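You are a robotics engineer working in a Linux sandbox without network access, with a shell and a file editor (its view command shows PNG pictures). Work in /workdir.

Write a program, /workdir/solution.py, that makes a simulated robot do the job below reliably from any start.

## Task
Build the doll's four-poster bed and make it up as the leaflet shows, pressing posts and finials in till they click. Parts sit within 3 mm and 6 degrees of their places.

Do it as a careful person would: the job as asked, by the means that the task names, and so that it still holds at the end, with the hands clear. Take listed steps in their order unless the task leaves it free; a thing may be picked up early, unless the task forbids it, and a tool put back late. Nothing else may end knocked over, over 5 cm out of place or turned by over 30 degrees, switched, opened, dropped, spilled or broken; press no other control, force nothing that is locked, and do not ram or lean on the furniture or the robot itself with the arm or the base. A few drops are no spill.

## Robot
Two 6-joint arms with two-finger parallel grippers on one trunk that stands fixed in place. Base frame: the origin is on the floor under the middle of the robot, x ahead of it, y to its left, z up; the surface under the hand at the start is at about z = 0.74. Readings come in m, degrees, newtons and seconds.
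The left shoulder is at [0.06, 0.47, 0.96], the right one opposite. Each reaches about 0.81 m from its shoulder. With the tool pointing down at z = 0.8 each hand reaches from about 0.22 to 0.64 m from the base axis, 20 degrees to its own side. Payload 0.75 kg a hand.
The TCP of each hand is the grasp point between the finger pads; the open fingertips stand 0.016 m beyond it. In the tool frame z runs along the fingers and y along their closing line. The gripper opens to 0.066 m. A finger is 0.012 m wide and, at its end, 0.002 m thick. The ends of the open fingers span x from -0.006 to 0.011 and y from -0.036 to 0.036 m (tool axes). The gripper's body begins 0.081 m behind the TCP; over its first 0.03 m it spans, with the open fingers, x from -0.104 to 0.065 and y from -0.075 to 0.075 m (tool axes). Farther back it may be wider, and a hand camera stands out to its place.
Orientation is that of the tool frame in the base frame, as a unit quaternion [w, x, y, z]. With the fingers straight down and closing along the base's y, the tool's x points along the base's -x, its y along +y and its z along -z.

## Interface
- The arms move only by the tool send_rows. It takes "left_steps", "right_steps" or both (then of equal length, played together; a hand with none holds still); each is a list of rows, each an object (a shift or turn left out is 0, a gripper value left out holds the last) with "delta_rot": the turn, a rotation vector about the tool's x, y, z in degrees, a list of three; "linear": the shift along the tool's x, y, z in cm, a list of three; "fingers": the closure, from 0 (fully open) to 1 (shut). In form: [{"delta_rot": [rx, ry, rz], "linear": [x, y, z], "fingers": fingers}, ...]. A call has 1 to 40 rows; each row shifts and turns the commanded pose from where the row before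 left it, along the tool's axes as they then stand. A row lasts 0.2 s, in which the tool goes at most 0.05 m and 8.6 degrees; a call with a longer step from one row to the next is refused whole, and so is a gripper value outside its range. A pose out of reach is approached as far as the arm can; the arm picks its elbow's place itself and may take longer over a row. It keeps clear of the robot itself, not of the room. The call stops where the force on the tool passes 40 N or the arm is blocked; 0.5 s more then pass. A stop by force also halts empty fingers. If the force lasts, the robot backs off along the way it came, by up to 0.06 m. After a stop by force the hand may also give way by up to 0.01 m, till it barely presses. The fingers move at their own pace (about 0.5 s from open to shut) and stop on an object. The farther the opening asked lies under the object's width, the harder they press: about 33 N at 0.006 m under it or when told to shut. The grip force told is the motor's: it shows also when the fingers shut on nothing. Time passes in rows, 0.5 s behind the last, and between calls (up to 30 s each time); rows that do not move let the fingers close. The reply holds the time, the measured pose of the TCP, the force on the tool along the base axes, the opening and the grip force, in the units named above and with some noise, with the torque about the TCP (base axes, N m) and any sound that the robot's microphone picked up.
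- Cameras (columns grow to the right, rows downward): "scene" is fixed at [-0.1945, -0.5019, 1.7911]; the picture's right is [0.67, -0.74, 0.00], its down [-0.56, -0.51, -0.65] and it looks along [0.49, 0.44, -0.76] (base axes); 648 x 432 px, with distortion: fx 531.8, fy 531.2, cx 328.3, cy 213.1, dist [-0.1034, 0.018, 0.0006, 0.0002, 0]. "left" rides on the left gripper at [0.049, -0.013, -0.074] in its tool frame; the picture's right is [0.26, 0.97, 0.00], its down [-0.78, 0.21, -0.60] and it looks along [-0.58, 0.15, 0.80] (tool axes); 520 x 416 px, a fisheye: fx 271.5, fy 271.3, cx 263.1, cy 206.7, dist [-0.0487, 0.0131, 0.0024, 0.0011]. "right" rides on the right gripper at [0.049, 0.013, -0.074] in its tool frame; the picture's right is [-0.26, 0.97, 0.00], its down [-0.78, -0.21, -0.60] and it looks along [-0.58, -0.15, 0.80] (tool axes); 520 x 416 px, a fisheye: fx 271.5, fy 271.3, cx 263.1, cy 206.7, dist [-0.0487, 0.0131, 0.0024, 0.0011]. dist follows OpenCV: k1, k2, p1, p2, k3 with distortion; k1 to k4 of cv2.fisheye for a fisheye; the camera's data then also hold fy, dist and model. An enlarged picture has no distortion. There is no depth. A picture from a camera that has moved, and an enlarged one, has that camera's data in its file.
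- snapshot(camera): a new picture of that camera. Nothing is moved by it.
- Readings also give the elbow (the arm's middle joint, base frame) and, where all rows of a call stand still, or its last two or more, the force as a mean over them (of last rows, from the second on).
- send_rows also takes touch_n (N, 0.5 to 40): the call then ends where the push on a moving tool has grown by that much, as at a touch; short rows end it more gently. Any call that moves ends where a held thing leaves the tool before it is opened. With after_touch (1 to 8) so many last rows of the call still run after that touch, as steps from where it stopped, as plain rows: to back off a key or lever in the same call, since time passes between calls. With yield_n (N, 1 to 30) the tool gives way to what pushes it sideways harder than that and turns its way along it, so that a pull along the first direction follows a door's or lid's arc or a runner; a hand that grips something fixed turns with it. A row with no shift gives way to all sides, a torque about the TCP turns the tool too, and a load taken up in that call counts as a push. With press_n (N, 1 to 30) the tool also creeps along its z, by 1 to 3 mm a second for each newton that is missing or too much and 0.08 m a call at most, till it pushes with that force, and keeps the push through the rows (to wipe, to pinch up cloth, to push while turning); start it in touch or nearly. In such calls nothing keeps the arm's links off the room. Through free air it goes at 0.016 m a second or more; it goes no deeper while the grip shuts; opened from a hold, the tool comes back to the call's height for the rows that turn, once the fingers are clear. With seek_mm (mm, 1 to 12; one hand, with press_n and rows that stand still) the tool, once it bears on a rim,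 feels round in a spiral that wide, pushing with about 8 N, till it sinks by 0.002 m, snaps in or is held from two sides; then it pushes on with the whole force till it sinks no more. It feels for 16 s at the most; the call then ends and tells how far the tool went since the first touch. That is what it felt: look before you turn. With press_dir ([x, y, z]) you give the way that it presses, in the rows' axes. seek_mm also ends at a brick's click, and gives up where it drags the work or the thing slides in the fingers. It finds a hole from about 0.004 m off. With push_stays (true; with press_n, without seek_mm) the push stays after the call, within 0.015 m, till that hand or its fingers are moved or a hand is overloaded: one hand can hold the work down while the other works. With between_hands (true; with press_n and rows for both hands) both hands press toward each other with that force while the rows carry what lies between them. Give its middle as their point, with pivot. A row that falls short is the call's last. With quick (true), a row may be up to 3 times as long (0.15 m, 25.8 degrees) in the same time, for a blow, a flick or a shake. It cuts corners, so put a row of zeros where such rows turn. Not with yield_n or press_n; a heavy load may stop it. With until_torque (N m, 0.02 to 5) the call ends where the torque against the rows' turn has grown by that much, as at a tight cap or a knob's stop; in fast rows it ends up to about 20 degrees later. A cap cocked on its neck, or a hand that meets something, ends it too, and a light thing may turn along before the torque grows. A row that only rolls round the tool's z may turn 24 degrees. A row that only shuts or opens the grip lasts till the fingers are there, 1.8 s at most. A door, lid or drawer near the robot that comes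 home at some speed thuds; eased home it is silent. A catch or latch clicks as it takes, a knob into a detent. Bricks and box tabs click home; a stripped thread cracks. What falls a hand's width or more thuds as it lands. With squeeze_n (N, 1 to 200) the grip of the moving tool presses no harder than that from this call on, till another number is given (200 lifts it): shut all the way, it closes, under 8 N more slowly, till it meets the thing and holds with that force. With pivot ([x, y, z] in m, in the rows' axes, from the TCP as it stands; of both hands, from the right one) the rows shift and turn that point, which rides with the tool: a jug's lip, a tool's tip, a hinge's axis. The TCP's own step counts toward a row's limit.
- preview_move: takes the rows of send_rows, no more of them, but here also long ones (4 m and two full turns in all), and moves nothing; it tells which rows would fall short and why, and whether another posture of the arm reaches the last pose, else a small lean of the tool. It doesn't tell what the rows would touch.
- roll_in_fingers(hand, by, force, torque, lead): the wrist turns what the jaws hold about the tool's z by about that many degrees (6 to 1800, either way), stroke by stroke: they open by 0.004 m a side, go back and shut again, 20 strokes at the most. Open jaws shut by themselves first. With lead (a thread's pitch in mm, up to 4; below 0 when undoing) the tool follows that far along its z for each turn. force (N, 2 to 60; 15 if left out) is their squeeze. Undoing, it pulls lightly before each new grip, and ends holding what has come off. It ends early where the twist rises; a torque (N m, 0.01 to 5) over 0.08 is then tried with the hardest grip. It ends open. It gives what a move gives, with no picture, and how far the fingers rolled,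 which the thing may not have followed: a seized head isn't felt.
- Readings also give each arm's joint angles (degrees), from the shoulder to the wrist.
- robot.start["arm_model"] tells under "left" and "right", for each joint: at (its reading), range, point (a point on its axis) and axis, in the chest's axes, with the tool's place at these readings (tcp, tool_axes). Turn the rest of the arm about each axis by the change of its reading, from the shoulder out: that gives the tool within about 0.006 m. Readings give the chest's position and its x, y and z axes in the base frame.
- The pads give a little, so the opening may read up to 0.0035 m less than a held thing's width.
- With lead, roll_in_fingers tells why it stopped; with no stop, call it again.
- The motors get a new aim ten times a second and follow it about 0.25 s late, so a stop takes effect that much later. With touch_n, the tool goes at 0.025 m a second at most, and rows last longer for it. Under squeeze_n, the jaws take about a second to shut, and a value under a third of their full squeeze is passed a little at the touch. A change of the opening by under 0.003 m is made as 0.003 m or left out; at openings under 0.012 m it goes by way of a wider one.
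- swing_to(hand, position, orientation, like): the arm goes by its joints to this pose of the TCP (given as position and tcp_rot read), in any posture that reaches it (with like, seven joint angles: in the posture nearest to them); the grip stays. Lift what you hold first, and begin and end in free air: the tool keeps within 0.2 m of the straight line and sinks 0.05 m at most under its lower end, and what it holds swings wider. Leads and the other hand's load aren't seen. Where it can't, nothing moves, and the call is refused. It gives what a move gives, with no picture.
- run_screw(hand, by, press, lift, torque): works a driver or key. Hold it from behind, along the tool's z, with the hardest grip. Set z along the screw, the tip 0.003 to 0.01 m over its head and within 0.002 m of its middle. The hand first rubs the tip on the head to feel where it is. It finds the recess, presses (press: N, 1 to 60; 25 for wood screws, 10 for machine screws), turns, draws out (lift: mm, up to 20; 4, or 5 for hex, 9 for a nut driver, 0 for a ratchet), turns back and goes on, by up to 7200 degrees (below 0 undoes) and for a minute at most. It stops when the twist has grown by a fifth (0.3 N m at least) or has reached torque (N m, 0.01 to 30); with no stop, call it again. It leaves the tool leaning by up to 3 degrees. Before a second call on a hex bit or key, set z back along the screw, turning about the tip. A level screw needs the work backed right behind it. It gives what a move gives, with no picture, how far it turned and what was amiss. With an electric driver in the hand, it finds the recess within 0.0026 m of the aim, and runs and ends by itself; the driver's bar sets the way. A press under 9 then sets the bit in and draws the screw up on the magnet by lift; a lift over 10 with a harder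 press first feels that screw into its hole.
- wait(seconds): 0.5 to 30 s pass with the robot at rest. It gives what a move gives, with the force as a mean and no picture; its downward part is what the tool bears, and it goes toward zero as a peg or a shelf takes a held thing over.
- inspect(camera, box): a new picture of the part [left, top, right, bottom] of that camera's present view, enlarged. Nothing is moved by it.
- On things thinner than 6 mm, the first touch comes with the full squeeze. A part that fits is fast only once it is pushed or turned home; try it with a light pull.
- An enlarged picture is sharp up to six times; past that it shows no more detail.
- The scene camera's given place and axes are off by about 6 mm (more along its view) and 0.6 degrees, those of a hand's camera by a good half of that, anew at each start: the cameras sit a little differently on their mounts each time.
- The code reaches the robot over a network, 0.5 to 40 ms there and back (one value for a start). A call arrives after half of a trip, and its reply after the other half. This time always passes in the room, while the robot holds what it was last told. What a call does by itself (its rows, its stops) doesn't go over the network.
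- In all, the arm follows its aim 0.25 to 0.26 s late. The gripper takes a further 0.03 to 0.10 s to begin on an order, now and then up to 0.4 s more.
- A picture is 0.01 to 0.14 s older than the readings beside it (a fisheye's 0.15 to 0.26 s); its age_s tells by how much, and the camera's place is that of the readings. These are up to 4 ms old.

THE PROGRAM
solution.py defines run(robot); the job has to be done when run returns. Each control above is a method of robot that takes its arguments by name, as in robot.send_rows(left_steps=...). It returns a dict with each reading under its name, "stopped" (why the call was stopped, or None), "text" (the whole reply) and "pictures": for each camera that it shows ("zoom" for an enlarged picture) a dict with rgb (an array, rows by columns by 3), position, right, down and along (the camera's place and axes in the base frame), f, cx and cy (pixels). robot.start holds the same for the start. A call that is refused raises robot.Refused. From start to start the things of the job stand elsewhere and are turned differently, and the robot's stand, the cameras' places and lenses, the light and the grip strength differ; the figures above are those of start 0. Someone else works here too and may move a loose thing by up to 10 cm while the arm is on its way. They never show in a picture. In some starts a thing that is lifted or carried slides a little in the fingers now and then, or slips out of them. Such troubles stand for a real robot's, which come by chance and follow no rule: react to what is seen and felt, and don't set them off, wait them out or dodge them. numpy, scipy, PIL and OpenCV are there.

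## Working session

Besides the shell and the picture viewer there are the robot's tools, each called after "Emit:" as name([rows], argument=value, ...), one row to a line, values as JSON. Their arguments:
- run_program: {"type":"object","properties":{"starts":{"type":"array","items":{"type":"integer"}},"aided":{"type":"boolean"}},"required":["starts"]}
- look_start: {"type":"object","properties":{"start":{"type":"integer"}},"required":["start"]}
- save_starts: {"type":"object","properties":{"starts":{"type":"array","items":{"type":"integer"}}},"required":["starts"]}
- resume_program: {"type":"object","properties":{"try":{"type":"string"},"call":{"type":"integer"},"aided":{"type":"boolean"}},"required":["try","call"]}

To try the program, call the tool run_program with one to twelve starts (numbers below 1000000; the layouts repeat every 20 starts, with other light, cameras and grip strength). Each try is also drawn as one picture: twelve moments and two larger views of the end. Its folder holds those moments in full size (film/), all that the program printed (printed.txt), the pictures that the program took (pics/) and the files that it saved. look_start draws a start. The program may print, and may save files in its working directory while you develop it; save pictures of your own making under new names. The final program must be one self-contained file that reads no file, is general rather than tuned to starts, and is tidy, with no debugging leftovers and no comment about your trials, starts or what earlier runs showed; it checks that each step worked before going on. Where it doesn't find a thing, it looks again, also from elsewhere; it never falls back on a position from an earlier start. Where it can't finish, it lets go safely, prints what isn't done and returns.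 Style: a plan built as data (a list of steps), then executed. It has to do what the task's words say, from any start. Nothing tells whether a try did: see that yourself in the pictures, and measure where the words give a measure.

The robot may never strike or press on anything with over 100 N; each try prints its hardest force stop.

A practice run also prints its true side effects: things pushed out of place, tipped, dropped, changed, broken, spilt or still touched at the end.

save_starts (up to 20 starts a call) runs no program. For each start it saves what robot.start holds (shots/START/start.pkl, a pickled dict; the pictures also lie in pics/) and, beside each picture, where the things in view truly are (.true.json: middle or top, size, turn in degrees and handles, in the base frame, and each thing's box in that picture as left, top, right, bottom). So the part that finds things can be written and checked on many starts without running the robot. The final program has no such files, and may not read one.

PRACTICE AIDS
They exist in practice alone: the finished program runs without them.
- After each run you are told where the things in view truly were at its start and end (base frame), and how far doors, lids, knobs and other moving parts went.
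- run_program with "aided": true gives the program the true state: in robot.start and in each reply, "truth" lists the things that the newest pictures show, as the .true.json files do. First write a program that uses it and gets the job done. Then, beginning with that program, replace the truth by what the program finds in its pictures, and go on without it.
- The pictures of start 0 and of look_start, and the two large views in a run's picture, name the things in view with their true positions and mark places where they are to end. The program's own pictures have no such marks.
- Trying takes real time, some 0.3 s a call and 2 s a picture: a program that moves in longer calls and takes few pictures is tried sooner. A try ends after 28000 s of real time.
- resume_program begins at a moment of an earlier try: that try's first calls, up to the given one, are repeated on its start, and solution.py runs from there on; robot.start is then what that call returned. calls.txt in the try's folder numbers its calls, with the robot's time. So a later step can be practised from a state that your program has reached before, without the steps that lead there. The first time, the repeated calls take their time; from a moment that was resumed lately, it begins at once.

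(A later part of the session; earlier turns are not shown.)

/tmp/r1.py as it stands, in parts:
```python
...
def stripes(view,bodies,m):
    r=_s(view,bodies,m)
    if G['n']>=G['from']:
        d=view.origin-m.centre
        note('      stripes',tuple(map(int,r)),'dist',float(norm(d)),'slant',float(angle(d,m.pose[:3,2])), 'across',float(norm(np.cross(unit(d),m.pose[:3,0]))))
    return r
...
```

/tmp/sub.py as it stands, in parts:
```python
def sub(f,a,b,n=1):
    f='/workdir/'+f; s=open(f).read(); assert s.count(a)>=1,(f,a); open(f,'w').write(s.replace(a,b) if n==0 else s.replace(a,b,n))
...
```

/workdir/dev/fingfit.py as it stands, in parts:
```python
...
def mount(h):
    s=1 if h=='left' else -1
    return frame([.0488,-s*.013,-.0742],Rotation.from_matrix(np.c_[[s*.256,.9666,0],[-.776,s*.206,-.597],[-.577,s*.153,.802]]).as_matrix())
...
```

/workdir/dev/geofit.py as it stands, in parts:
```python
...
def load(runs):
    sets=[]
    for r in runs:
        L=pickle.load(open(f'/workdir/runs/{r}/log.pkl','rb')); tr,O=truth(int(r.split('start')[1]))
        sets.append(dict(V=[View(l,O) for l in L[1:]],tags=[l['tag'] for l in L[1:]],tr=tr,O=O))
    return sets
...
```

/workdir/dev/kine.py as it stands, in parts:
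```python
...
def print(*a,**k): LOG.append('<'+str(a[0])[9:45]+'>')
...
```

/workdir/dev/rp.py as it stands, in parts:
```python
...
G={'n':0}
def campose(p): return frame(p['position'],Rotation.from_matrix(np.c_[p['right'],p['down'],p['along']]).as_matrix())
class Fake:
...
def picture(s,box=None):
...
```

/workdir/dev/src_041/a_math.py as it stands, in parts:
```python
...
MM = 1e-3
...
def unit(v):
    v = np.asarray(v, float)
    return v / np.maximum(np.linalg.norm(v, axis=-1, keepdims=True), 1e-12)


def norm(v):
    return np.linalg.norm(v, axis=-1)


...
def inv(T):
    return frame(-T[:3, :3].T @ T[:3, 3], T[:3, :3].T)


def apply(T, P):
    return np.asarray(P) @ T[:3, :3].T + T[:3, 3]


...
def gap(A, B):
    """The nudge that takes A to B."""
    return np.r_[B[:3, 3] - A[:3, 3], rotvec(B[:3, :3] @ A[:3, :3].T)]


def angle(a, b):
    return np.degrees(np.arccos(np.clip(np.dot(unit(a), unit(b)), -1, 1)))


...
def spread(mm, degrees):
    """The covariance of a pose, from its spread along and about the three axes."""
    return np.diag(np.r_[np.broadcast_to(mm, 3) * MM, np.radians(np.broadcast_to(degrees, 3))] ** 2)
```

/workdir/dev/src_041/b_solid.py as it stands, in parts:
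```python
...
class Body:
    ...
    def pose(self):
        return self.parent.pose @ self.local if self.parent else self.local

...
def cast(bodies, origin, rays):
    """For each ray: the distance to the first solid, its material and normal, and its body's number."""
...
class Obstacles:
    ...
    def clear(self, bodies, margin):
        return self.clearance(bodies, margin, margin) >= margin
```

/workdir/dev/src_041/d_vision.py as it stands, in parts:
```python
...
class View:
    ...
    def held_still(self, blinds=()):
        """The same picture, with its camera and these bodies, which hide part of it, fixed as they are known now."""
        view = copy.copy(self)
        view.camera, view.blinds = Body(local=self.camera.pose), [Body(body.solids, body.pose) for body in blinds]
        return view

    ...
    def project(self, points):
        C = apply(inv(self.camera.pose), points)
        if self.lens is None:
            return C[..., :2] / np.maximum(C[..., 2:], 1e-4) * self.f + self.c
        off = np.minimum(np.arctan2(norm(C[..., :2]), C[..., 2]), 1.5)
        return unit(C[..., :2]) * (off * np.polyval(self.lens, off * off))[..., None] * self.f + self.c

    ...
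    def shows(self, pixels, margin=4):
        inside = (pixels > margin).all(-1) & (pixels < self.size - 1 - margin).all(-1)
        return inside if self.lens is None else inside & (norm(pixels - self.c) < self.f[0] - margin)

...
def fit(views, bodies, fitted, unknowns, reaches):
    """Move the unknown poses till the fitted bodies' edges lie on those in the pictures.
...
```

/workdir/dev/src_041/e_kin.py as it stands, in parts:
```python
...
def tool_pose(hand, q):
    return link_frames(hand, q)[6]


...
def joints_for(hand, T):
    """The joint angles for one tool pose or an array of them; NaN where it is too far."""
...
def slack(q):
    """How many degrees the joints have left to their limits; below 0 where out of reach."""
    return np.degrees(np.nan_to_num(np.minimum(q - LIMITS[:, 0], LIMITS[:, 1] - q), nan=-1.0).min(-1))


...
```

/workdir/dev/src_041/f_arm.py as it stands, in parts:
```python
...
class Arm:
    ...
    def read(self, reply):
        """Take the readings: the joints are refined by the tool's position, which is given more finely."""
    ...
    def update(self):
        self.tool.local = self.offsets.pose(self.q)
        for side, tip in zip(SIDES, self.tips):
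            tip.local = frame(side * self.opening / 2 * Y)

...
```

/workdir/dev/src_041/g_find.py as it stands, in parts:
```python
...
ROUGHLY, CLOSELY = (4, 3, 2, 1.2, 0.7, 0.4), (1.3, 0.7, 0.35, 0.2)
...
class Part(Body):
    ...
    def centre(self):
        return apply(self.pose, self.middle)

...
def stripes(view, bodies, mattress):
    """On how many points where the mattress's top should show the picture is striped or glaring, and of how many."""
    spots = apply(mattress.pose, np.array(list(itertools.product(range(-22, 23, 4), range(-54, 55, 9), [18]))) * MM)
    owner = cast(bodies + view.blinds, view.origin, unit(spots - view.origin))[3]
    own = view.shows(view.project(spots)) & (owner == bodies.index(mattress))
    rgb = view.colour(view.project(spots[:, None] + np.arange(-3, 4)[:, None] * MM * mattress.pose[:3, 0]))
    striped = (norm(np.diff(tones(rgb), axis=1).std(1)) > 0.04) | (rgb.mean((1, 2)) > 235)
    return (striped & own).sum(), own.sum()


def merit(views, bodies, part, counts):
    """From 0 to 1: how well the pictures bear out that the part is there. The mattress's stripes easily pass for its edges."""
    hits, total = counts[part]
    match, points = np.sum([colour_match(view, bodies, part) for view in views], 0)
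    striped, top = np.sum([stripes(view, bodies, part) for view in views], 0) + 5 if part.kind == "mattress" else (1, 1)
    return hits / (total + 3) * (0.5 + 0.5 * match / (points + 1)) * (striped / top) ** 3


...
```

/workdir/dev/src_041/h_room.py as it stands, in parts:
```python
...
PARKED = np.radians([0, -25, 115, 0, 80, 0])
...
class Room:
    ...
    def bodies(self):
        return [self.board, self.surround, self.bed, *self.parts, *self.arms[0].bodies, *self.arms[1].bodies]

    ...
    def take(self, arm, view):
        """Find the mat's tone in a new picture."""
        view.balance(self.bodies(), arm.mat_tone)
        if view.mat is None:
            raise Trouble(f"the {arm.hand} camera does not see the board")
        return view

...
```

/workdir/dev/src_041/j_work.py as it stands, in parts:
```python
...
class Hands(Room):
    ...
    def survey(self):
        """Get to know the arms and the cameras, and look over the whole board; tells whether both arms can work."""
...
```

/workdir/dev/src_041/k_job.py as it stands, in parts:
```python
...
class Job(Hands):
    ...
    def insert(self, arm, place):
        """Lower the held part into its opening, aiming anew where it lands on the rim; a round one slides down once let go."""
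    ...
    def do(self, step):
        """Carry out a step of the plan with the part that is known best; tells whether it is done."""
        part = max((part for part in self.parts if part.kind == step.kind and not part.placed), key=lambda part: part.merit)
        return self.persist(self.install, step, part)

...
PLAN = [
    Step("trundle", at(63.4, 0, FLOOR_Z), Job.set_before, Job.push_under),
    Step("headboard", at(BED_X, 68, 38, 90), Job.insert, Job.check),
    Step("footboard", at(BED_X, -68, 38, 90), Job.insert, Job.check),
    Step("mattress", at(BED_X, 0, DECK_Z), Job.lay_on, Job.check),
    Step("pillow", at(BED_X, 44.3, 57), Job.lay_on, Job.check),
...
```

```bash
cd /workdir && cat runs/041_start161/pics/274_zoom.json | head -c 700; echo; sed -n 255,282p runs/041_start161/calls.txt | cut -c1-150; sed -n 1,200p src/h_room.py
```

```text
{"position": [0.3129, 0.0507, 0.853], "right": [0.3593, 0.6763, 0.6432], "down": [-0.3031, -0.5672, 0.7658], "along": [0.8826, -0.47, 0.0012], "f": 666.8, "cx": 208.3, "cy": 638.6, "age_s": 0.199}
255 432.0 s wait
256 432.1 s inspect
257 432.1 s inspect
258 437.5 s send_rows
259 437.5 s inspect
260 437.9 s inspect
261 440.5 s send_rows
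262 440.6 s inspect
263 440.9 s inspect
264 445.5 s wait
265 445.6 s inspect
266 445.6 s inspect
267 449.2 s send_rows
268 449.2 s inspect
269 449.5 s inspect
270 454.9 s send_rows
271 454.9 s inspect
272 455.2 s inspect
273 460.4 s wait
274 460.5 s inspect
275 460.5 s inspect
276 466.1 s send_rows
277 466.1 s inspect
278 466.5 s inspect
279 469.5 s send_rows
280 469.6 s inspect
281 469.9 s inspect
282 474.3 s wait


# ---------------------------------------------------------------- the two arms among the things
PARKED = np.radians([0, -25, 115, 0, 80, 0])
UPPER_PICTURE, FINGER_PICTURE = (90, 0, 430, 250), (120, 90, 400, 330)


def travelled(hand, path):
    """How far the hand has gone at each point of a path of joint angles; turning counts too."""
    poses = np.array([tool_pose(hand, q) for q in path])
    steps = norm(np.diff(poses[:, :3, 3], axis=0)) + 0.09 * norm(np.diff(poses[:, :3, :3], axis=0).reshape(-1, 9))
    return np.r_[0, np.cumsum(steps)]


def paced(hand, corners, pace):
    """Joint angles along a path, each with its distance from the start and the end; pace gives the step from these."""
    fine = np.concatenate([np.linspace(a, b, 12) for a, b in zip(corners, corners[1:])])
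    along, at, stops = travelled(hand, fine), 0, []
    while at < along[-1]:
        at = min(at + pace(at, along[-1] - at), along[-1])
        stops.append((np.array([np.interp(at, along, joint) for joint in fine.T]), at, along[-1] - at))
    return stops


def raised(hand, q, height):
    """Joint angles that hold the hand higher, and a little nearer to the shoulder."""
    T = tool_pose(hand, q)
    lifted = joints_for(hand, shifted(T, height * (Z - 0.2 * unit(T[:3, 3] - SHOULDERS[hand]))))
    if slack(lifted) > 0 and np.abs(lifted - q).max() < 0.8:
        return lifted
    return np.clip(q + height * np.array([0, -2.3, 1, 0, 1, 0]), *LIMITS.T)


def mount_from(shots, hand):
    """Fit a camera's pose on the hand to (picture, opening) of the fingers; gives the share of their edges found, and the pose."""
    results = []
    for shift in sorted(5 * MM * np.array(list(itertools.product(range(-2, 3), range(-1, 2), range(-2, 3)))), key=norm):
        camera, doubt, shares = Body(local=shifted(camera_mount(hand), shift)), spread(5, 0.35), []
        for view, opening in shots:
            view = copy.copy(view)
            view.camera = camera
            tips, roots = ([Body(FINGERS[side][k:k + 1], frame(side * opening / 2 * Y)) for side in SIDES] for k in (0, 1))
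            doubts, counts = fit([view], [Body(palm_solids(hand)), *tips, *roots], tips, {camera: doubt}, ROUGHLY)
            doubt = doubts[camera] + spread(0.2, 0.01)
            hits, total = np.sum(list(counts.values()), 0)
            shares.append(hits / (total + 3))
        results.append((min(shares), camera.local))
        if min(shares) > 0.68:
            break
    return max(results, key=lambda result: result[0])


class Room:
    def __init__(self, robot):
        self.robot, self.parts = robot, []
        self.board, self.surround, self.bed = Body(board_solids()), Body(surround_solids()), Part("bed", np.eye(4))
        self.deck = robot_solids()
        self.bed.doubt = self.bed.unsure((0.2, 0.2, 0.02), (0.01, 0.01, 0.05))
        self.arms = [Arm(robot, hand) for hand in HANDS]
        self.arms[0].other, self.arms[1].other = self.arms[::-1]

    def things(self, *without):
        """All that stands or lies about."""
        return [self.board, self.surround, Body(self.deck, self.arms[0].offsets.foot()), self.bed,
                *(part for part in self.parts if not part.carried and part not in without)]

    def obstacles(self, part):
        """All that rises from the ground, but for this part."""
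        return Obstacles([Body(self.board.solids[2:] + self.surround.solids[2:]), *self.things(part)[2:]])

    def bodies(self):
        return [self.board, self.surround, self.bed, *self.parts, *self.arms[0].bodies, *self.arms[1].bodies]

    # ------------------------------------------------ moving
    def route(self, arm, goal):
        """Corners of a way to the goal that keeps clear of everything, the more so the farther from its ends."""
        tests = [(Obstacles(self.things()), 16 * MM), (Obstacles(arm.other.figure(arm.other.q)), 35 * MM)]
        ends = [[obstacles.clearance(arm.figure(q), most) - 1.5 * MM for q in (arm.q, goal)] for obstacles, most in tests]
        if ends[1][1] < 15 * MM or ends[0][0] < -5 * MM:
            return None
        heights = sorted(itertools.product((0, 0.04, 0.08, 0.14, 0.22), repeat=2), key=sum)
        for (share, growth), (up, down) in itertools.product([(1, 0.15), (0.6, 0.04)], heights):
            corners = [arm.q, raised(arm.hand, arm.q, up), raised(arm.hand, goal, down), goal]
            stops = paced(arm.hand, corners, lambda gone, left: np.clip(0.5 * min(gone, left), 6 * MM, 22 * MM))
            if all(obstacles.clear(figure, share * min(most, first + growth * gone, last + growth * left))
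                   for q, gone, left in sorted(stops, key=lambda stop: min(stop[1:])) for figure in [arm.figure(q)]
                   for (obstacles, most), (first, last) in zip(tests, ends)):
                return corners
        return None

    def park(self, arm):
        """Take an arm out of the way if it can be; tells whether it has moved."""
        corners = np.abs(arm.q - PARKED).max() > 0.1 and self.route(arm, PARKED)
        if corners:
            self.drive(arm, corners)
        return bool(corners)

    def clearings(self, arm, alone=False):
        """Chances to find a way: as things stand, and after the other arm, if it is free, and this one have been parked."""
        yield
        for mover in [arm] if alone or arm.other.held else [arm.other, arm, arm.other]:
            if self.park(mover):
                yield

    def travel(self, arm, goal, then=()):
        """Take an arm to these joint angles; the other makes room for that, and for the postures that follow."""
        arm.goal = goal
        for _ in self.clearings(arm):
            other = Obstacles(arm.other.figure(arm.other.q))
            corners = all(other.clear(arm.figure(q), 25 * MM) for q in then) and self.route(arm, goal)
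            if corners:
                return self.drive(arm, corners)
        raise Trouble(f"the {arm.hand} arm has no free way")

    def drive(self, arm, corners):
        stops = paced(arm.hand, corners, lambda gone, left: np.clip(0.5 * min(gone + 0.01, left), 8 * MM, 46 * MM))
        arm.goal = corners[-1]
        arm.follow([q for q, _, _ in stops] or corners[-1:])

    def vantages(self, arm, point, distance, steep, marks=(), across=None, bearing=None):
        """Joint angles from which the arm's camera sees a point over its fingers, about so many degrees downward, best first.

        The marks should not be hidden; the sight should cross the direction `across`, and head along `bearing`.
        """
        sight = arm.camera.local[:3, :3] @ turn(X, 22) @ Z
        level = unit(np.cross(sight, X))
        to_tool = np.c_[sight, level, np.cross(sight, level)].T
        options = np.array(list(itertools.product(range(-180, 180, 15), steep + np.array([0, -10, 10, -20, -32]),
                                                  (0, -30, 30, -60, 60), distance * np.array([1, 1.2, 1.5]))))
        looks = Rotation.from_euler("ZYX", options[:, :3], degrees=True).as_matrix()
        eyes = point - options[:, 3:] * looks[:, :, 0]
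        poses = np.tile(np.eye(4), (len(options), 1, 1))
        poses[:, :3, :3] = looks @ to_tool
        poses[:, :3, 3] = eyes - poses[:, :3, :3] @ arm.camera.local[:3, 3]
        q = arm.offsets.rough_joints(poses)
        cost = np.abs(options[:, 1] - steep) / 25 + 2 * (options[:, 3] / distance - 1) + 0.15 * norm(q - arm.q)
        cost += 0.15 * np.abs(q[:, 3]) + 0.1 * np.abs(q[:, 5]) + arm.reluctance(q)
        if across is not None:
            cost += 2.5 * (unit(looks[:, :, 0] * [1, 1, 0]) @ unit(across * [1, 1, 0])) ** 2
        if bearing is not None:
            cost += 1 - looks[:, :, 0] @ bearing
        usable = np.flatnonzero((slack(q) > 5) & (options[:, 1] > 12))
        hiders = [body for body in self.bodies() if not body.rides_on(arm.tool)]
        things, other = Obstacles(self.things()), Obstacles(arm.other.figure(arm.other.q))
        queue, hidden, given = [(cost[i], False, i) for i in usable], {}, []
        heapq.heapify(queue)
        while queue:
            total, final, i = heapq.heappop(queue)
            if not final:
                key = tuple(eyes[i].round(4))
                if len(marks) and key not in hidden:
                    hidden[key] = (cast(hiders, eyes[i], unit(marks - eyes[i]))[0] < norm(marks - eyes[i]) - 12 * MM).mean()
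                heapq.heappush(queue, (total + 5 * hidden.get(key, 0), True, i))
            elif all(np.abs(q[i] - q[j]).max() > 0.5 for j in given):
                joints = arm.offsets.joints(poses[i])
                figure = arm.figure(joints)
                if slack(joints) > 2 and things.clear(figure, 25 * MM) and other.clear(figure, 35 * MM):
                    given.append(i)
                    yield joints

    def aim_camera(self, arm, point, distance, steep, alone=False, **wishes):
        for _ in self.clearings(arm, alone):
            for goal in itertools.islice(self.vantages(arm, point, distance, steep, **wishes), 5):
                corners = self.route(arm, goal)
                if corners:
                    return self.drive(arm, corners)
        raise Trouble(f"the {arm.hand} camera cannot be brought to look there")

    # ------------------------------------------------ looking
    def take(self, arm, view):
        """Find the mat's tone in a new picture."""
        view.balance(self.bodies(), arm.mat_tone)
        if view.mat is None:
            raise Trouble(f"the {arm.hand} camera does not see the board")
        return view

    def anchored_fit(self, views, fitted, unknowns, reaches):
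        """A fit in which the board and the bed must show; else it is made anew, with a camera's hand or the bed taken to be off."""
        priors = {body: body.local for body in unknowns}

        def attempt(suspect=None, shift=None):
            for body, local in priors.items():
                body.local = shifted(local, shift) if body is suspect else local
            wider = {suspect: 4 * unknowns[suspect]} if suspect else {}
            doubts, counts = fit(views, self.bodies(), fitted, unknowns | wider, (*ROUGHLY[1:3], *reaches) if suspect else reaches)
            hits, total = np.add(counts[self.board], counts[self.bed]) + 40
            return hits / total, {body: body.local for body in priors}, doubts, counts

        first = best = attempt()
        if first[0] < 0.75:
            hands = [arm.tool for arm in self.arms if any(view.camera is arm.camera for view in views)]
            trials = [*itertools.product(hands, (X, Y, Z)), (self.bed, X), (self.bed, Y)]
            for (suspect, axis), shift in itertools.product(trials, (-7 * MM, 7 * MM)):
                result = attempt(suspect, shift * axis)
                if result[0] > max(first[0] + 0.12, best[0] + 0.02, 0.6):
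                    best = result
            note("anchored", float(first[0]), float(best[0]), *(fmt(gap(first[1][body], best[1][body])) for body in priors if best is not first and body in dict(trials)))
        for body, local in best[1].items():
            body.local = local
        return best[2:]
```

```bash
cd /workdir && export OMP_NUM_THREADS=1 OPENBLAS_NUM_THREADS=1; sed -n 200,300p src/h_room.py; cat > /tmp/r2.py <<'E'
import sys
exec(open('/workdir/dev/rp.py').read().split("if __name__=='__main__':")[0])
run,lo,hi=sys.argv[1],int(sys.argv[2]),int(sys.argv[3])
_n=note
note=lambda *a: None
G.update(last=hi,fail=[]); G['from']=1e9; R=G['R']=Job(Fake(run))
R.survey(); R.do(PLAN[0])
for st in PLAN[1:4]:
    p=[p for p in R.parts if p.kind==st.kind][0]; p.local,p.parent,p.placed,p.merit=st.place,R.bed,True,1
m=p
R.robot.files=[f for f in R.robot.files if int(os.path.basename(f).split('_')[0])>=lo]
out=[]
try:
  while R.robot.files:
    j=json.load(open(R.robot.files[0][:-3]+'json')); T=campose(j)
    def bad(a):
        P=T@inv(R.robot.mount[a.hand]); q=joints_for(a.hand,P); return -slack(q) if norm(gap(P,tool_pose(a.hand,q)))<.02 else 1e3
    best=None
    f=R.robot.files[0]
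    for arm in R.arms:
        if bad(arm)>30: continue
        st=pickle.dumps(0); q0=arm.q.copy()
        R.robot.files.insert(0,f) if R.robot.files[0]!=f else None
        arm.other.q=PARKED.copy(); arm.other.update(); arm.opening=.066
        v=arm.picture()
        loc=arm.tool.local
        try: v=R.take(arm,v)
        except Trouble: continue
        d,c=fit([v],R.bodies(),[R.board,R.bed,m],{arm.tool:spread(4,2)},ROUGHLY)
        sh=np.add(c[R.board],c[R.bed]); sh=sh[0]/(sh[1]+20)
        s=stripes(v,R.bodies(),m); dd=v.origin-m.centre
        r=(sh,G['n'],arm.hand,round(angle(dd,Z)),round(norm(dd),3),tuple(map(int,s)),round(s[0]/max(s[1],1),2),round(float(merit([v],R.bodies(),m,c)),2))
        if best is None or r>best: best=r; keep=(v.held_still(arm.bodies),m.pose.copy())
        arm.tool.local=loc
    if R.robot.files and R.robot.files[0]==f: R.robot.files.pop(0)
    if best: print(np.round(best[0],2),*best[1:],flush=True)
except End: pass
E
(timeout 550 python3 /tmp/r2.py 041_start161 273 295 > /tmp/o161.txt 2>&1 &) ; timeout 550 python3 /tmp/r2.py 041_start171 308 330 > /tmp/o171.txt 2>&1; sleep 8; cat /tmp/o161.txt /tmp/o171.txt | cut -c1-170
```

```text
        return best[2:]

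    def locate(self, views, parts=(), reaches=CLOSELY):
        """Refine the poses of the bed, these parts and the arms whose cameras took the views; gives the counts of edges.

        Parts that lie loosely in their places help, but are not trusted to be just there.
        """
        parts, placed = [self.bed, *parts], [part for part in self.parts if part.placed]
        arms = [arm for arm in self.arms if any(view.camera is arm.camera for view in views) or arm.held in parts]
        fitted = [self.board, *placed, *parts]
        if len(arms) > 1:
            fitted += [tip for arm in arms for tip in arm.tips]
        loose = {part: part.local for part in placed if part.kind not in (*ROUND, "canopy")}
        unknowns = {**{arm.tool: arm.doubt() for arm in arms}, **{part: part.doubt for part in parts},
                    **{part: part.unsure(0.8, 1.5) for part in loose}}
        doubts, counts = self.anchored_fit(views, fitted, unknowns, reaches)
        for arm in arms:
            arm.learn(doubts[arm.tool])
        for part in parts:
            part.doubt = doubts[part]
        for part in loose:
            part.local = loose[part]
        self.shove(0.15)
        return counts

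    def shove(self, mm):
        """Allow for the bed having slid by about so much."""
        self.bed.doubt = self.bed.doubt + self.bed.unsure((mm, mm, 0), (0, 0, 0.4 * mm))

    def look(self, arms, points, part, reaches=CLOSELY, others=()):
        """Take a close-up of these points from each of the arms, and refine what it shows; gives the part's merit.

        Where the part shows poorly, it is also tried in the other poses. The fingers hide much round a small part that
        they hold over the bed, so their camera takes in the whole bed too.
        """
        arms[0].call(self.robot.wait, seconds=0.5)
        shots = [(arm, arm.close_up(points)) for arm in arms]
        if len(arms) > 1 and part.carried and part.kind in ROUND:
            shots.append((arms[0], arms[0].close_up(np.r_[self.bed.marks, part.marks])))
        views = [self.take(*shot) for shot in shots]
        counts = self.locate(views, [part], reaches)
        seen = merit(views, self.bodies(), part, counts)
        if len(others) and seen < 0.6 * part.merit:
            starts = [(part.local, 0.5, 1, 1), *((pose, 3, 6, 0.8) for pose in others)]
            seen = best_fit([view.held_still() for view in views], self.bodies(), part, starts, ROUGHLY[1:])
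        return seen

    def overview(self, arm):
        """Take a wide picture, and find from it where the arm stands."""
        view = self.take(arm, arm.picture(UPPER_PICTURE))
        self.locate([view], reaches=ROUGHLY[1:])
        return view

    def close_in(self, arm, marks, steep, **wishes):
        """Bring the arm's camera to see these points from near by."""
        centre = marks.mean(0)
        self.aim_camera(arm, centre, 0.16 + 0.7 * norm(marks - centre).max(), steep, marks=marks, **wishes)
        self.overview(arm)

    def arm_for(self, point):
        return min(self.arms, key=lambda arm: norm(arm.shoulder - point))

    def scan(self, point, parts, least=0.3, levels=(0,), phantoms=(), **wishes):
        """Look round a point for these parts, lying at these heights, and give the picture.

        Each find replaces the part that it is, or else the least sure one.
        """
        arm = self.arm_for(point)
        self.park(arm.other)
        self.aim_camera(arm, point, 0.3, 75, **wishes)
        if arm.opening < 0.9 * FULL_OPENING:
            arm.grip(FULL_OPENING)
        view, bodies = self.overview(arm), [body for body in self.bodies() if body not in parts]
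        for level in levels:
            overhead = Overhead(view, bodies, np.r_[point[:2], level], 0.17)
            for phantom in phantoms:
                overhead.blank(phantom)
            for kind in dict.fromkeys(part.kind for part in parts):
                wanted = [part for part in parts if part.kind == kind]
                for found in detect(view, overhead, bodies, kind, len(wanted), least):
                    part = min(wanted, key=lambda part: (norm(part.centre - found.centre) > 12 * MM, part.merit))
                    if found.merit > part.merit:
                        part.local, part.doubt, part.merit = found.local, found.doubt, found.merit
                        wanted.remove(part)
                    if found.merit > 0.45:
                        overhead.blank(found)
        return view

    def find_board(self, arm):
        """Look for the bed on its plate, and set the arm's idea of the board by it."""
        for x, y in [(0.55, 0), (0.55, 0.15 * arm.side), (0.42, 0)]:
            arm.offsets.base = frame([-x, -y, -0.75])
            arm.update()
            self.aim_camera(arm, np.zeros(3), 0.38, 70)
            view = arm.picture()
            view.balance([self.board, self.bed])
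            if view.mat is None:
                continue
            arm.mat_tone = view.mat
            overhead = Overhead(view, [self.surround, *arm.bodies], np.zeros(3), 0.27)
            overhead.ground[:] = "mat"
numpy/linalg/_linalg.py:2431: RuntimeWarning: invalid value encountered in 
  r = _umath_linalg.det(a, signature=signature)
Traceback (most recent call last):
  File "/tmp/r2.py", line 21, in <module>
    if bad(arm)>30: continue
       ~~~^^^^^
  File "/tmp/r2.py", line 17, in bad
    P=T@inv(R.robot.mount[a.hand]); q=joints_for(a.hand,P); return -slack(q) if norm(gap(P,tool_pose(a.hand,q)))<.02 else 1e3
                                                                                     ~~~^^^^^^^^^^^^^^^^^^^^^^^
  File "/workdir/src/a_math.py", line 63, in gap
    return np.r_[B[:3, 3] - A[:3, 3], rotvec(B[:3, :3] @ A[:3, :3].T)]
                                      ~~~~~~^^^^^^^^^^^^^^^^^^^^^^^^^
  File "/workdir/src/a_math.py", line 35, in rotvec
    return Rotation.from_matrix(R[:3, :3]).as_rotvec()
           ~~~~~~~~~~~~~~~~~~~~^^^^^^^^^^^
  File "scipy/spatial/transform/_rotation.pyx", line 1159, in scipy.spatial.transform._rotation.Rotation.from_matrix
numpy.linalg.LinAlgError: SVD did not converge
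numpy/linalg/_linalg.py:2431: RuntimeWarning: invalid value encountered in 
  r = _umath_linalg.det(a, signature=signature)
Traceback (most recent call last):
  File "/tmp/r2.py", line 21, in <module>
    if bad(arm)>30: continue
       ~~~^^^^^
  File "/tmp/r2.py", line 17, in bad
    P=T@inv(R.robot.mount[a.hand]); q=joints_for(a.hand,P); return -slack(q) if norm(gap(P,tool_pose(a.hand,q)))<.02 else 1e3
                                                                                     ~~~^^^^^^^^^^^^^^^^^^^^^^^
  File "/workdir/src/a_math.py", line 63, in gap
    return np.r_[B[:3, 3] - A[:3, 3], rotvec(B[:3, :3] @ A[:3, :3].T)]
                                      ~~~~~~^^^^^^^^^^^^^^^^^^^^^^^^^
  File "/workdir/src/a_math.py", line 35, in rotvec
    return Rotation.from_matrix(R[:3, :3]).as_rotvec()
           ~~~~~~~~~~~~~~~~~~~~^^^^^^^^^^^
  File "scipy/spatial/transform/_rotation.pyx", line 1159, in scipy.spatial.transform._rotation.Rotation.from_matrix
numpy.linalg.LinAlgError: SVD did not converge
```

```bash
cd /workdir && export OMP_NUM_THREADS=1 OPENBLAS_NUM_THREADS=1; grep -n "def joints_for" -A28 src/e_kin.py | head -70; sed -i 's/q=joints_for(a.hand,P); return -slack(q) if /q=joints_for(a.hand,P); return -slack(q) if np.isfinite(q).all() and /' /tmp/r2.py
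(timeout 550 python3 /tmp/r2.py 041_start161 273 295 > /tmp/o161.txt 2>&1 &) ; timeout 550 python3 /tmp/r2.py 041_start171 308 330 > /tmp/o171.txt 2>&1; sleep 8; cat /tmp/o161.txt /tmp/o171.txt | cut -c1-170
```

```text
47:def joints_for(hand, T):
48-    """The joint angles for one tool pose or an array of them; NaN where it is too far."""
49-    x, y, h = np.moveaxis(T[..., :3, 3] - (LINKS[4, 2] + LINKS[5, 2]) * T[..., :3, 2] - SHOULDERS[hand], -1, 0)
50-    upper, fore, kink = norm(LINKS[1]), LINKS[2, 2] + LINKS[3, 2], np.arctan2(LINKS[1, 0], LINKS[1, 2])
51-    cosine = (x * x + y * y + h * h - upper ** 2 - fore ** 2) / (2 * upper * fore)
52-    waist, fold = np.arctan2(y, x), np.arccos(np.where(np.abs(cosine) > 1, np.nan, cosine))
53-    lean = np.arctan2(np.hypot(x, y), h) - np.arctan2(fore * np.sin(fold), upper + fore * cosine)
54-    c, s, cw, sw = np.cos(lean + fold), np.sin(lean + fold), np.cos(waist), np.sin(waist)
55-    forearm = np.stack([c * cw, c * sw, -s, -sw, cw, 0 * c, s * cw, s * sw, c], -1).reshape(*np.shape(c), 3, 3)
56-    W = forearm @ T[..., :3, :3]
57-    return np.stack([waist, lean - kink, fold + kink, np.arctan2(W[..., 1, 2], W[..., 0, 2]),
58-                     np.arccos(np.clip(W[..., 2, 2], -1, 1)), np.arctan2(W[..., 2, 1], -W[..., 2, 0])], -1)
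59-
60-
61-def slack(q):
62-    """How many degrees the joints have left to their limits; below 0 where out of reach."""
63-    return np.degrees(np.nan_to_num(np.minimum(q - LIMITS[:, 0], LIMITS[:, 1] - q), nan=-1.0).min(-1))
64-
65-
66-# The hand, in mm of the tool's frame.
67-TIP, PADS = np.array([3.4, 0, 16]) * MM, np.array([3.2, 0, 12]) * MM
68-FULL_OPENING = 66 * MM
69-
70-
71-def camera_mount(hand):
72-    a = 1 if hand == "left" else -1
73-    axes = np.c_[[a * 0.256, 0.9666, 0], [-0.776, a * 0.206, -0.597], [-0.577, a * 0.153, 0.802]]
74-    return frame(np.array([48.8, -a * 13, -74.2]) * MM, Rotation.from_matrix(axes).as_matrix())
75-
0.57 273 left 3 0.138 (156, 156) 1.0 0.8
0.72 274 right 75 0.216 (11, 156) 0.07 0.0
0.73 276 left 41 0.212 (133, 156) 0.85 0.54
0.69 277 left 40 0.214 (156, 156) 1.0 0.7
0.86 280 left 29 0.202 (156, 156) 1.0 0.63
0.84 281 left 29 0.202 (156, 156) 1.0 0.2
0.8 283 left 30 0.2 (156, 156) 1.0 0.4
0.71 284 right 75 0.215 (5, 156) 0.03 0.0
0.7 286 left 41 0.211 (133, 156) 0.85 0.55
0.7 287 left 40 0.212 (156, 156) 1.0 0.7
0.76 289 left 41 0.21 (129, 156) 0.83 0.48
0.7 290 left 40 0.212 (156, 156) 1.0 0.72
0.73 292 left 40 0.213 (156, 156) 1.0 0.69
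0.71 293 right 75 0.215 (8, 156) 0.05 0.0
0.24 308 left 7 0.135 (156, 156) 1.0 0.88
0.4 309 left 77 0.204 (16, 156) 0.1 0.0
0.88 311 left 41 0.209 (57, 156) 0.37 0.04
0.4 312 left 42 0.214 (156, 156) 1.0 0.82
0.88 314 left 41 0.21 (50, 156) 0.32 0.03
0.41 315 left 42 0.214 (156, 156) 1.0 0.74
0.37 317 left 42 0.216 (156, 156) 1.0 0.87
0.43 318 left 77 0.203 (9, 156) 0.06 0.0
0.9 321 left 30 0.21 (108, 156) 0.69 0.22
0.45 322 left 31 0.214 (156, 156) 1.0 0.68
0.82 324 left 34 0.264 (2, 156) 0.01 0.0
0.83 325 left 33 0.264 (156, 156) 1.0 0.39
0.43 327 left 34 0.263 (156, 156) 1.0 0.41
0.46 328 left 78 0.203 (10, 156) 0.06 0.0
0.9 330 left 30 0.209 (111, 156) 0.71 0.22
```

```bash
cd /workdir && export OMP_NUM_THREADS=1 OPENBLAS_NUM_THREADS=1; python3 - <<'E'
s=open('/tmp/r2.py').read()
s=s.replace("r=(sh,G['n'],","sp=m.centre+9*MM*Z; J=np.array([v.project(sp+MM*m.pose[:3,k])-v.project(sp) for k in (0,1)]); sv=np.linalg.svd(J)[1]\n        r=(sh,G['n'],sv.round(2),round(float(v.f[0]/norm(dd)*np.cos(np.radians(angle(dd,Z)))*MM),2),")
open('/tmp/r2.py','w').write(s)
E
cat > /tmp/r3.py <<'E'
import sys
exec(open('/workdir/dev/rp.py').read().split("if __name__=='__main__':")[0])
note=lambda *a: None
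_s=stripes; LAST={}
def stripes(v,bodies,m):
    r=_s(v,bodies,m); sp=m.centre+9*MM*Z; J=np.array([v.project(sp+MM*m.pose[:3,k])-v.project(sp) for k in (0,1)]); sv=np.linalg.svd(J)[1]
    if norm(m.centre[:2]-TR)<.006: LAST[G['n']]=(tuple(map(int,r)),sv.round(2).tolist())
    return r
for st in sys.argv[1:]:
    t=json.load(open(f'/workdir/shots/{st}/pics/000_scene.true.json')); t=t if isinstance(t,list) else t['things']
    g=lambda n:[np.array(x['middle']) for x in t if n in x['name']][0]
    TR=(g('mattress')-g('board'))[:2]; LAST.clear()
    G.update(last=999,fail=[]); G['from']=1e9; R=G['R']=Job(Fake('041_start'+st)); R.survey()
    m=[p for p in R.parts if p.kind=='mattress'][0]; print(st,round(float(m.merit),2),(m.centre[:2]-TR).round(3),LAST,flush=True)
E
(timeout 560 python3 /tmp/r3.py 160 161 162 163 164 165 > /tmp/o1.txt 2>&1 &) ; timeout 560 python3 /tmp/r3.py 166 167 168 169 170 171 > /tmp/o2.txt 2>&1; sleep 10; cat /tmp/o1.txt /tmp/o2.txt | cut -c1-220
```

```text
Traceback (most recent call last):
  File "/tmp/r3.py", line 12, in <module>
    TR=(g('mattress')-g('board'))[:2]; LAST.clear()
        ~^^^^^^^^^^^^
  File "/tmp/r3.py", line 11, in <lambda>
    g=lambda n:[np.array(x['middle']) for x in t if n in x['name']][0]
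                         ~^^^^^^^^^^
KeyError: 'middle'
Traceback (most recent call last):
  File "/tmp/r3.py", line 12, in <module>
    TR=(g('mattress')-g('board'))[:2]; LAST.clear()
        ~^^^^^^^^^^^^
  File "/tmp/r3.py", line 11, in <lambda>
    g=lambda n:[np.array(x['middle']) for x in t if n in x['name']][0]
                         ~^^^^^^^^^^
KeyError: 'middle'
```

```bash
cd /workdir && export OMP_NUM_THREADS=1 OPENBLAS_NUM_THREADS=1; (timeout 550 python3 /tmp/r2.py 041_start161 273 295 > /tmp/o161.txt 2>&1 &) ; timeout 550 python3 /tmp/r2.py 041_start171 308 345 > /tmp/o171.txt 2>&1; sleep 2; cat /tmp/o161.txt /tmp/o171.txt | cut -c1-170
```

```text
0.57 273 [3.86 3.71] 3.33 left 3 0.138 (156, 156) 1.0 0.8
0.72 274 [3.7  0.78] 0.81 right 75 0.216 (11, 156) 0.07 0.0
0.73 276 [1.32 1.  ] 0.9 left 41 0.212 (133, 156) 0.85 0.54
0.69 277 [2.86 2.19] 1.97 left 40 0.214 (156, 156) 1.0 0.7
0.86 280 [1.48 1.26] 1.09 left 29 0.202 (156, 156) 1.0 0.63
0.84 281 [3.   2.56] 2.21 left 29 0.202 (156, 156) 1.0 0.2
0.8 283 [3.71 3.14] 2.72 left 30 0.2 (156, 156) 1.0 0.4
0.71 284 [3.74 0.78] 0.82 right 75 0.215 (5, 156) 0.03 0.0
0.7 286 [1.32 1.  ] 0.91 left 41 0.211 (133, 156) 0.85 0.55
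0.7 287 [2.85 2.18] 1.97 left 40 0.212 (156, 156) 1.0 0.7
0.76 289 [1.33 0.99] 0.91 left 41 0.21 (129, 156) 0.83 0.48
0.7 290 [2.88 2.18] 1.98 left 40 0.212 (156, 156) 1.0 0.72
0.73 292 [3.52 2.67] 2.43 left 40 0.213 (156, 156) 1.0 0.69
0.71 293 [3.71 0.78] 0.81 right 75 0.215 (8, 156) 0.05 0.0
0.24 308 [3.82 3.73] 3.37 left 7 0.135 (156, 156) 1.0 0.88
0.4 309 [4.22 0.77] 0.87 left 77 0.204 (16, 156) 0.1 0.0
0.88 311 [1.34 1.  ] 0.91 left 41 0.209 (57, 156) 0.37 0.04
0.4 312 [2.83 2.1 ] 1.92 left 42 0.214 (156, 156) 1.0 0.82
0.88 314 [1.33 0.98] 0.9 left 41 0.21 (50, 156) 0.32 0.03
0.41 315 [2.85 2.1 ] 1.93 left 42 0.214 (156, 156) 1.0 0.74
0.37 317 [3.49 2.59] 2.37 left 42 0.216 (156, 156) 1.0 0.87
0.43 318 [4.23 0.74] 0.85 left 77 0.203 (9, 156) 0.06 0.0
0.9 321 [1.34 1.23] 1.03 left 30 0.21 (108, 156) 0.69 0.22
0.45 322 [2.64 2.39] 2.02 left 31 0.214 (156, 156) 1.0 0.68
0.82 324 [1.05 0.86] 0.79 left 34 0.264 (2, 156) 0.01 0.0
0.83 325 [2.93 2.42] 2.21 left 33 0.264 (156, 156) 1.0 0.39
0.43 327 [3.64 2.97] 2.73 left 34 0.263 (156, 156) 1.0 0.41
0.46 328 [4.25 0.73] 0.84 left 78 0.203 (10, 156) 0.06 0.0
0.9 330 [1.35 1.24] 1.04 left 30 0.209 (111, 156) 0.71 0.22
0.45 331 [2.66 2.41] 2.04 left 31 0.213 (156, 156) 1.0 0.67
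0.86 334 [1.45 1.08] 0.95 left 39 0.206 (111, 144) 0.77 0.1
0.74 335 [2.88 2.16] 1.89 left 39 0.206 (144, 144) 1.0 0.02
0.67 337 [3.65 2.75] 2.4 left 39 0.207 (144, 144) 1.0 0.03
0.47 338 [4.28 0.75] 0.86 left 77 0.202 (8, 156) 0.05 0.0
0.91 340 [1.34 1.22] 1.03 left 31 0.21 (105, 156) 0.67 0.18
0.49 341 [2.66 2.38] 2.03 left 32 0.212 (156, 156) 1.0 0.53
0.88 343 [1.33 1.19] 1.03 left 31 0.21 (103, 156) 0.66 0.17
0.51 344 [2.68 2.36] 2.05 left 32 0.212 (156, 156) 1.0 0.54
```

```bash
cd /workdir && export OMP_NUM_THREADS=1 OPENBLAS_NUM_THREADS=1; head -c 600 shots/160/pics/000_scene.true.json; echo; cat /tmp/t12.py | head -60; sed -n 1,60p dev/ex.py
```

```text
{"time_s": 0.0, "things": [{"name": "linen trundle", "centre": [0.392, 0.094, 0.758], "size": [0.104, 0.082, 0.018], "yaw": 71.0, "tilt": 0, "foot_top_z": [0.749, 0.766], "box": [324, 242, 356, 270]}, {"name": "headboard", "centre": [0.39, 0.255, 0.777], "size": [0.054, 0.004, 0.056], "yaw": -90.0, "tilt": 0, "foot_top_z": [0.749, 0.805], "box": [320, 282, 329, 307]}, {"name": "footboard", "centre": [0.39, -0.115, 0.766], "size": [0.054, 0.004, 0.034], "yaw": -90.0, "tilt": 0, "foot_top_z": [0.749, 0.783], "box": [363, 182, 369, 199]}, {"name": "striped mattress", "centre": [0.555, 0.458, 0.75
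exec(open('/workdir/dev/ex.py').read().replace("__name__=='__main__'","0"))
k=int(sys.argv[1])
for i,h in enumerate(cases(lambda h:h['kind']==sys.argv[2] and (len(sys.argv)<4 or any(a in h['name'] for a in sys.argv[3:])))):
    if i%2!=k: continue
    B,p=scene(h); V=views_of(h); P=p.pose; rng=np.random.default_rng(i); out=[]; c=h['true'][0] if h['true'] else p.centre
    for d in (0,6,11,20,35,50):
        p.local=shifted(P,turn(Z,rng.uniform(0,360))@X*d*MM); m=pin_down(V,B,p); out.append(f'{m:.2f}/{norm(p.centre-c)/MM:<3.0f}')
    print(h['name'].ljust(12),'R' if h['real'] else '-',f"z{c[2]*1e3:.0f} {h['m']:.2f}/{h['off']:.0f} |",*out,flush=True)
# offline: the rebuilt examine cases
exec(open('/workdir/dev/hv.py').read())
def cases(want=lambda c:True):
    for f in sorted(glob.glob('/workdir/dev/ex/*.pkl')):
        for h in pickle.load(open(f,'rb')):
            h['kind']=h['parts'][h['part']][0]; p=Part(h['kind'],h['parts'][h['part']][1]); t=true_of(h,p)
            h['true']=t; h['off']=norm(t[0]-p.centre)/MM if t else 999; h['m']=float(h['merit'][:-2])/1e3 if 'mm' in h['merit'] else float(h['merit'])
            placed=t and any(k==h['kind'] and pl and norm(Part(k,pose).centre-t[0])<.01 for k,pose,pl,_ in h['parts'])
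            h['real']=h['off']<30 and not placed; h['name']=f"{h['run'].replace('_start',':')}:{h['n']}"
            if want(h): yield h
def views_of(h):
    V=[]
    for d in h['views']:
        p=d['pic']; rgb=cv2.imdecode(p['jpg'],1)[...,::-1]; v=View(dict(p,rgb=rgb),Body(local=d['cam'])); v.rgb=rgb.astype(np.float32); v.mat=d['mat']; v.blinds=hand_figure(*d['fingers'])[:2]; V.append(v)
    return V
if __name__=='__main__':
    import collections
    C=collections.Counter()
    for h in cases():
        C[h['kind'],h['real']]+=1
        if h['real'] and (h['m']<.55 or h['off']>2.5): print(h['name'],h['kind'],h['m'],round(h['off'],1),(h['true'][0]*1e3).round(),h['true'][1:])
    print(C); print('phantoms over .3',[(h['name'],h['kind'][:4],h['m']) for h in cases(lambda h:not h['real'] and h['m']>.3)])
```

```bash
cd /workdir && export OMP_NUM_THREADS=1 OPENBLAS_NUM_THREADS=1; sed -i "s/x\['middle'\]/x['centre']/" /tmp/r3.py
(timeout 560 python3 /tmp/r3.py 160 161 162 163 164 165 > /tmp/o1.txt 2>&1 &) ; timeout 560 python3 /tmp/r3.py 166 167 168 169 170 171 > /tmp/o2.txt 2>&1; sleep 10; cat /tmp/o1.txt /tmp/o2.txt | cut -c1-220
```

```text
160 1.01 [-0.11  0.18] {}
161 0.78 [-0.11  0.18] {}
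162 0.79 [-0.11  0.18] {}
163 0.0 [-0.14 -0.12] {}
164 1.45 [-0.11  0.18] {}
165 0.0 [-0.24 -0.15] {}
166 1.34 [-0.11  0.18] {}
167 0.89 [-0.11  0.18] {}
168 0.87 [-0.11  0.18] {}
169 1.06 [-0.11  0.19] {}
170 0.72 [-0.11  0.19] {}
171 0.88 [-0.11  0.18] {}
```

```bash
cd /workdir && export OMP_NUM_THREADS=1 OPENBLAS_NUM_THREADS=1; python3 - <<'E'
exec(open('/tmp/sub.py').read())
sub('src/g_find.py','''    """On how many points where the mattress's top should show the picture is striped or glaring, and of how many."""
    spots = apply(mattress.pose, np.array(list(itertools.product(range(-22, 23, 4), range(-54, 55, 9), [18]))) * MM)
    owner = cast(bodies + view.blinds, view.origin, unit(spots - view.origin))[3]
    own = view.shows(view.project(spots)) & (owner == bodies.index(mattress))
''','''    """On how many points of the mattress's top the picture is striped or glaring, and on how many it is fine enough for that."""
    spots = apply(mattress.pose, np.array(list(itertools.product(range(-22, 23, 4), range(-54, 55, 9), [18]))) * MM)
    pixels, owner = view.project(spots), cast(bodies + view.blinds, view.origin, unit(spots - view.origin))[3]
    pixels_per_mm = np.linalg.svd(np.stack([view.project(spots + MM * way) - pixels for way in mattress.pose[:3, :2].T], 1))[1][:, 1]
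    own = view.shows(pixels) & (owner == bodies.index(mattress)) & (pixels_per_mm > 1.5)
''',1)
E
grep -n "def project" -A12 src/d_vision.py
sed -i "s/g('board')/g('project board')/" /tmp/r3.py
(timeout 560 python3 /tmp/r3.py 160 161 162 163 164 165 > /tmp/o1.txt 2>&1 &) ; timeout 560 python3 /tmp/r3.py 166 167 168 169 170 171 > /tmp/o2.txt 2>&1; sleep 10; cat /tmp/o1.txt /tmp/o2.txt | cut -c1-220
```

```text
75:    def project(self, points):
76-        C = apply(inv(self.camera.pose), points)
77-        if self.lens is None:
78-            return C[..., :2] / np.maximum(C[..., 2:], 1e-4) * self.f + self.c
79-        off = np.minimum(np.arctan2(norm(C[..., :2]), C[..., 2]), 1.5)
80-        return unit(C[..., :2]) * (off * np.polyval(self.lens, off * off))[..., None] * self.f + self.c
81-
82-    def rays(self, pixels):
83-        x = (pixels - self.c) / self.f
84-        off = np.arctan(norm(x))
85-        for _ in range(0 if self.lens is None else 6):
86-            off = norm(x) / np.polyval(self.lens, off * off)
87-        return np.c_[unit(x) * np.sin(off)[:, None], np.cos(off)] @ self.camera.pose[:3, :3].T
160 1.01 [-0. -0.] {24: ((0, 0), [1.13, 0.92])}
161 0.88 [-0.  0.] {16: ((0, 0), [1.59, 1.16])}
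162 0.81 [0. 0.] {16: ((28, 28), [2.26, 1.44]), 22: ((0, 0), [0.85, 0.76]), 25: ((0, 0), [2.12, 1.31])}
163 1.47 [-0.  0.] {23: ((0, 0), [1.36, 1.13])}
164 1.45 [0. 0.] {15: ((0, 0), [1.61, 1.18])}
165 0.89 [0. 0.] {23: ((0, 0), [0.88, 0.82])}
166 1.34 [-0. -0.] {16: ((0, 0), [1.58, 1.18])}
167 0.89 [-0. -0.] {15: ((0, 0), [1.51, 1.16])}
168 1.24 [-0. -0.] {16: ((0, 0), [1.58, 1.06]), 22: ((0, 0), [0.91, 0.83])}
169 1.22 [-0. -0.] {16: ((0, 0), [1.98, 1.32]), 19: ((0, 0), [1.06, 0.76])}
170 0.82 [-0. -0.] {18: ((0, 0), [1.08, 0.97]), 39: ((0, 0), [1.55, 1.14])}
171 0.88 [-0.  0.] {16: ((0, 0), [1.87, 1.23])}
```

```bash
cd /workdir && export OMP_NUM_THREADS=1 OPENBLAS_NUM_THREADS=1; grep -n "def close_up" -B22 -A26 src/f_arm.py; head -c 1500 /tmp/t10.py; echo; echo ----; head -c 1500 /tmp/t11.py
```

```text
278-        q = self.offsets.joints(T)
279-        if slack(q) < -3:
280-            raise Trouble(f"the {self.hand} arm cannot press there")
281-        aim = q + self.lead.at(q, 0) + self.jacobian_at(point)[:3].T @ force / self.STIFFNESS
282-        count = int(norm(self.jacobian_at(point)[:3] @ (aim - self.aim)) / (3 * MM)) + 1
283-        self.send(np.linspace(self.aim, aim, count + 1)[1:], rest=3)
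284-
285-    def relax(self):
286-        """Take the load off, staying where the arm is."""
287-        self.send([self.q + self.lead.at(self.q, 0)], rest=2)
288-
289-    def grip(self, opening, squeeze=200):
290-        rows = [{"fingers": float(np.clip(1 - opening / FULL_OPENING, 0, 1))}]
291-        self.call(self.robot.send_rows, **{self.hand + "_steps": rows}, squeeze_n=squeeze)
292-
293-    def picture(self, box=None):
294-        if box is None:
295-            reply = self.robot.snapshot(camera=self.hand)
296-        else:
297-            reply = self.robot.inspect(camera=self.hand, box=[int(edge) for edge in box])
298-        return View(next(iter(reply["pictures"].values())), self.camera)
299-
300:    def close_up(self, points, margin=10):
301-        """A picture that is enlarged round these points of the board."""
302-        size = self.whole.size
303-        pixels = np.clip(self.whole.project(points), 0, size)
304-        half = np.clip(np.ptp(pixels, axis=0) / 2 + margin, 40, 170)
305-        half = np.maximum(half, 0.7 * half.max())
306-        middle = np.clip((pixels.min(0) + pixels.max(0)) / 2, half, size - half)
307-        return self.picture(np.r_[middle - half, middle + half])
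exec(open('/workdir/dev/ex.py').read().replace("__name__=='__main__'","0"))
k=int(sys.argv[1])
for i,h in enumerate(cases(lambda h:h['kind'] not in SOFT and ((h['real'] and (h['off']>2.5 or h['m']<.6)) or (not h['real'] and h['m']>.2)))):
    if i%2!=k: continue
    B,p=scene(h); V=views_of(h); t=time.time()
    m=pin_down(V,B,p)
    print(h['name'],h['kind'][:5],'REAL' if h['real'] else 'phan','was',round(h['m'],2),round(h['off'],1),'now',round(m,2),round(norm(p.centre-h['true'][0])/MM,1) if h['true'] else '',round(angle(p.pose[:3,2],Z)),h['true'][2] if h['true'] else '','t',round(time.time()-t),flush=True)

----
# false acceptance after a shift
exec(open('/workdir/dev/ex.py').read().replace("__name__=='__main__'","0"))
import collections
k=int(sys.argv[1]); kinds=sys.argv[3:]; N=int(sys.argv[2]); C=collections.Counter(); R=collections.defaultdict(list)
for i,h in enumerate(cases(lambda h:h['kind'] in kinds and h['real'] and h['off']<2.5 and h['m']>.5)):
    B,p=scene(h)
    if p.centre[2]>.012 or i%2!=k: continue
    C[h['kind']]+=1
    if C[h['kind']]>N: continue
    V=views_of(h); P=p.pose; c=p.centre; rng=np.random.default_rng(i)
    for d in (15,28,45):
        a=rng.uniform(0,360); p.local=shifted(P,turn(Z,a)@X*d*MM); t=time.time()
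        m=pin_down(V,B,p); off=norm(p.centre-c)/MM
        R[h['kind']].append(('ok' if off<4 else 'WRONG' if m>SEEN else 'lost',d,round(m,2),round(off),round(time.time()-t)))
for kind,L in R.items(): print(kind,dict(collections.Counter(x[0] for x in L)),[x[1:4] for x in L if x[0]=='WRONG'],'t',np.mean([x[-1] for x in L]).round(1),flush=True)
```

```bash
cd /workdir && export OMP_NUM_THREADS=1 OPENBLAS_NUM_THREADS=1; (timeout 550 python3 /tmp/r2.py 041_start161 273 295 > /tmp/o161.txt 2>&1 &) ; timeout 550 python3 /tmp/r2.py 041_start171 308 330 > /tmp/o171.txt 2>&1; sleep 2; cat /tmp/o161.txt /tmp/o171.txt | cut -c1-170
```

```text
0.57 273 [3.86 3.71] 3.33 left 3 0.138 (156, 156) 1.0 0.8
0.73 274 [3.7  0.78] 0.81 right 75 0.216 (0, 0) 0.0 0.73
0.76 276 [1.32 1.  ] 0.9 left 41 0.212 (1, 1) 1.0 0.85
0.7 277 [2.86 2.19] 1.97 left 40 0.214 (155, 155) 1.0 0.69
0.86 280 [1.48 1.26] 1.09 left 29 0.202 (36, 36) 1.0 0.62
0.84 281 [3.   2.56] 2.21 left 29 0.202 (156, 156) 1.0 0.2
0.79 283 [3.71 3.14] 2.72 left 30 0.2 (156, 156) 1.0 0.39
0.71 284 [3.74 0.78] 0.82 right 75 0.215 (0, 0) 0.0 0.77
0.7 286 [1.32 1.  ] 0.91 left 41 0.211 (2, 2) 1.0 0.87
0.7 287 [2.86 2.18] 1.97 left 40 0.212 (155, 155) 1.0 0.69
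0.75 289 [1.33 0.99] 0.9 left 41 0.21 (1, 1) 1.0 0.85
0.7 290 [2.88 2.18] 1.98 left 40 0.212 (155, 155) 1.0 0.71
0.73 292 [3.52 2.67] 2.43 left 40 0.213 (156, 156) 1.0 0.69
0.7 293 [3.71 0.78] 0.81 right 75 0.215 (0, 0) 0.0 0.78
0.24 308 [3.82 3.73] 3.37 left 7 0.135 (156, 156) 1.0 0.88
0.4 309 [4.22 0.77] 0.87 left 77 0.204 (0, 0) 0.0 0.65
0.88 311 [1.34 1.  ] 0.91 left 41 0.209 (2, 2) 1.0 0.72
0.4 312 [2.83 2.1 ] 1.92 left 42 0.214 (153, 153) 1.0 0.82
0.88 314 [1.33 0.98] 0.9 left 41 0.21 (1, 1) 1.0 0.8
0.41 315 [2.85 2.1 ] 1.93 left 42 0.214 (154, 154) 1.0 0.74
0.37 317 [3.49 2.59] 2.37 left 42 0.216 (156, 156) 1.0 0.87
0.43 318 [4.23 0.74] 0.85 left 77 0.203 (0, 0) 0.0 0.66
0.9 321 [1.34 1.23] 1.03 left 30 0.21 (15, 15) 1.0 0.65
0.45 322 [2.64 2.39] 2.02 left 31 0.214 (156, 156) 1.0 0.68
0.82 324 [1.05 0.86] 0.79 left 34 0.264 (0, 0) 0.0 0.53
0.83 325 [2.93 2.42] 2.21 left 33 0.264 (156, 156) 1.0 0.39
0.43 327 [3.64 2.97] 2.73 left 34 0.263 (156, 156) 1.0 0.41
0.46 328 [4.25 0.73] 0.84 left 78 0.203 (0, 0) 0.0 0.63
0.9 330 [1.35 1.24] 1.04 left 30 0.209 (17, 17) 1.0 0.6
```

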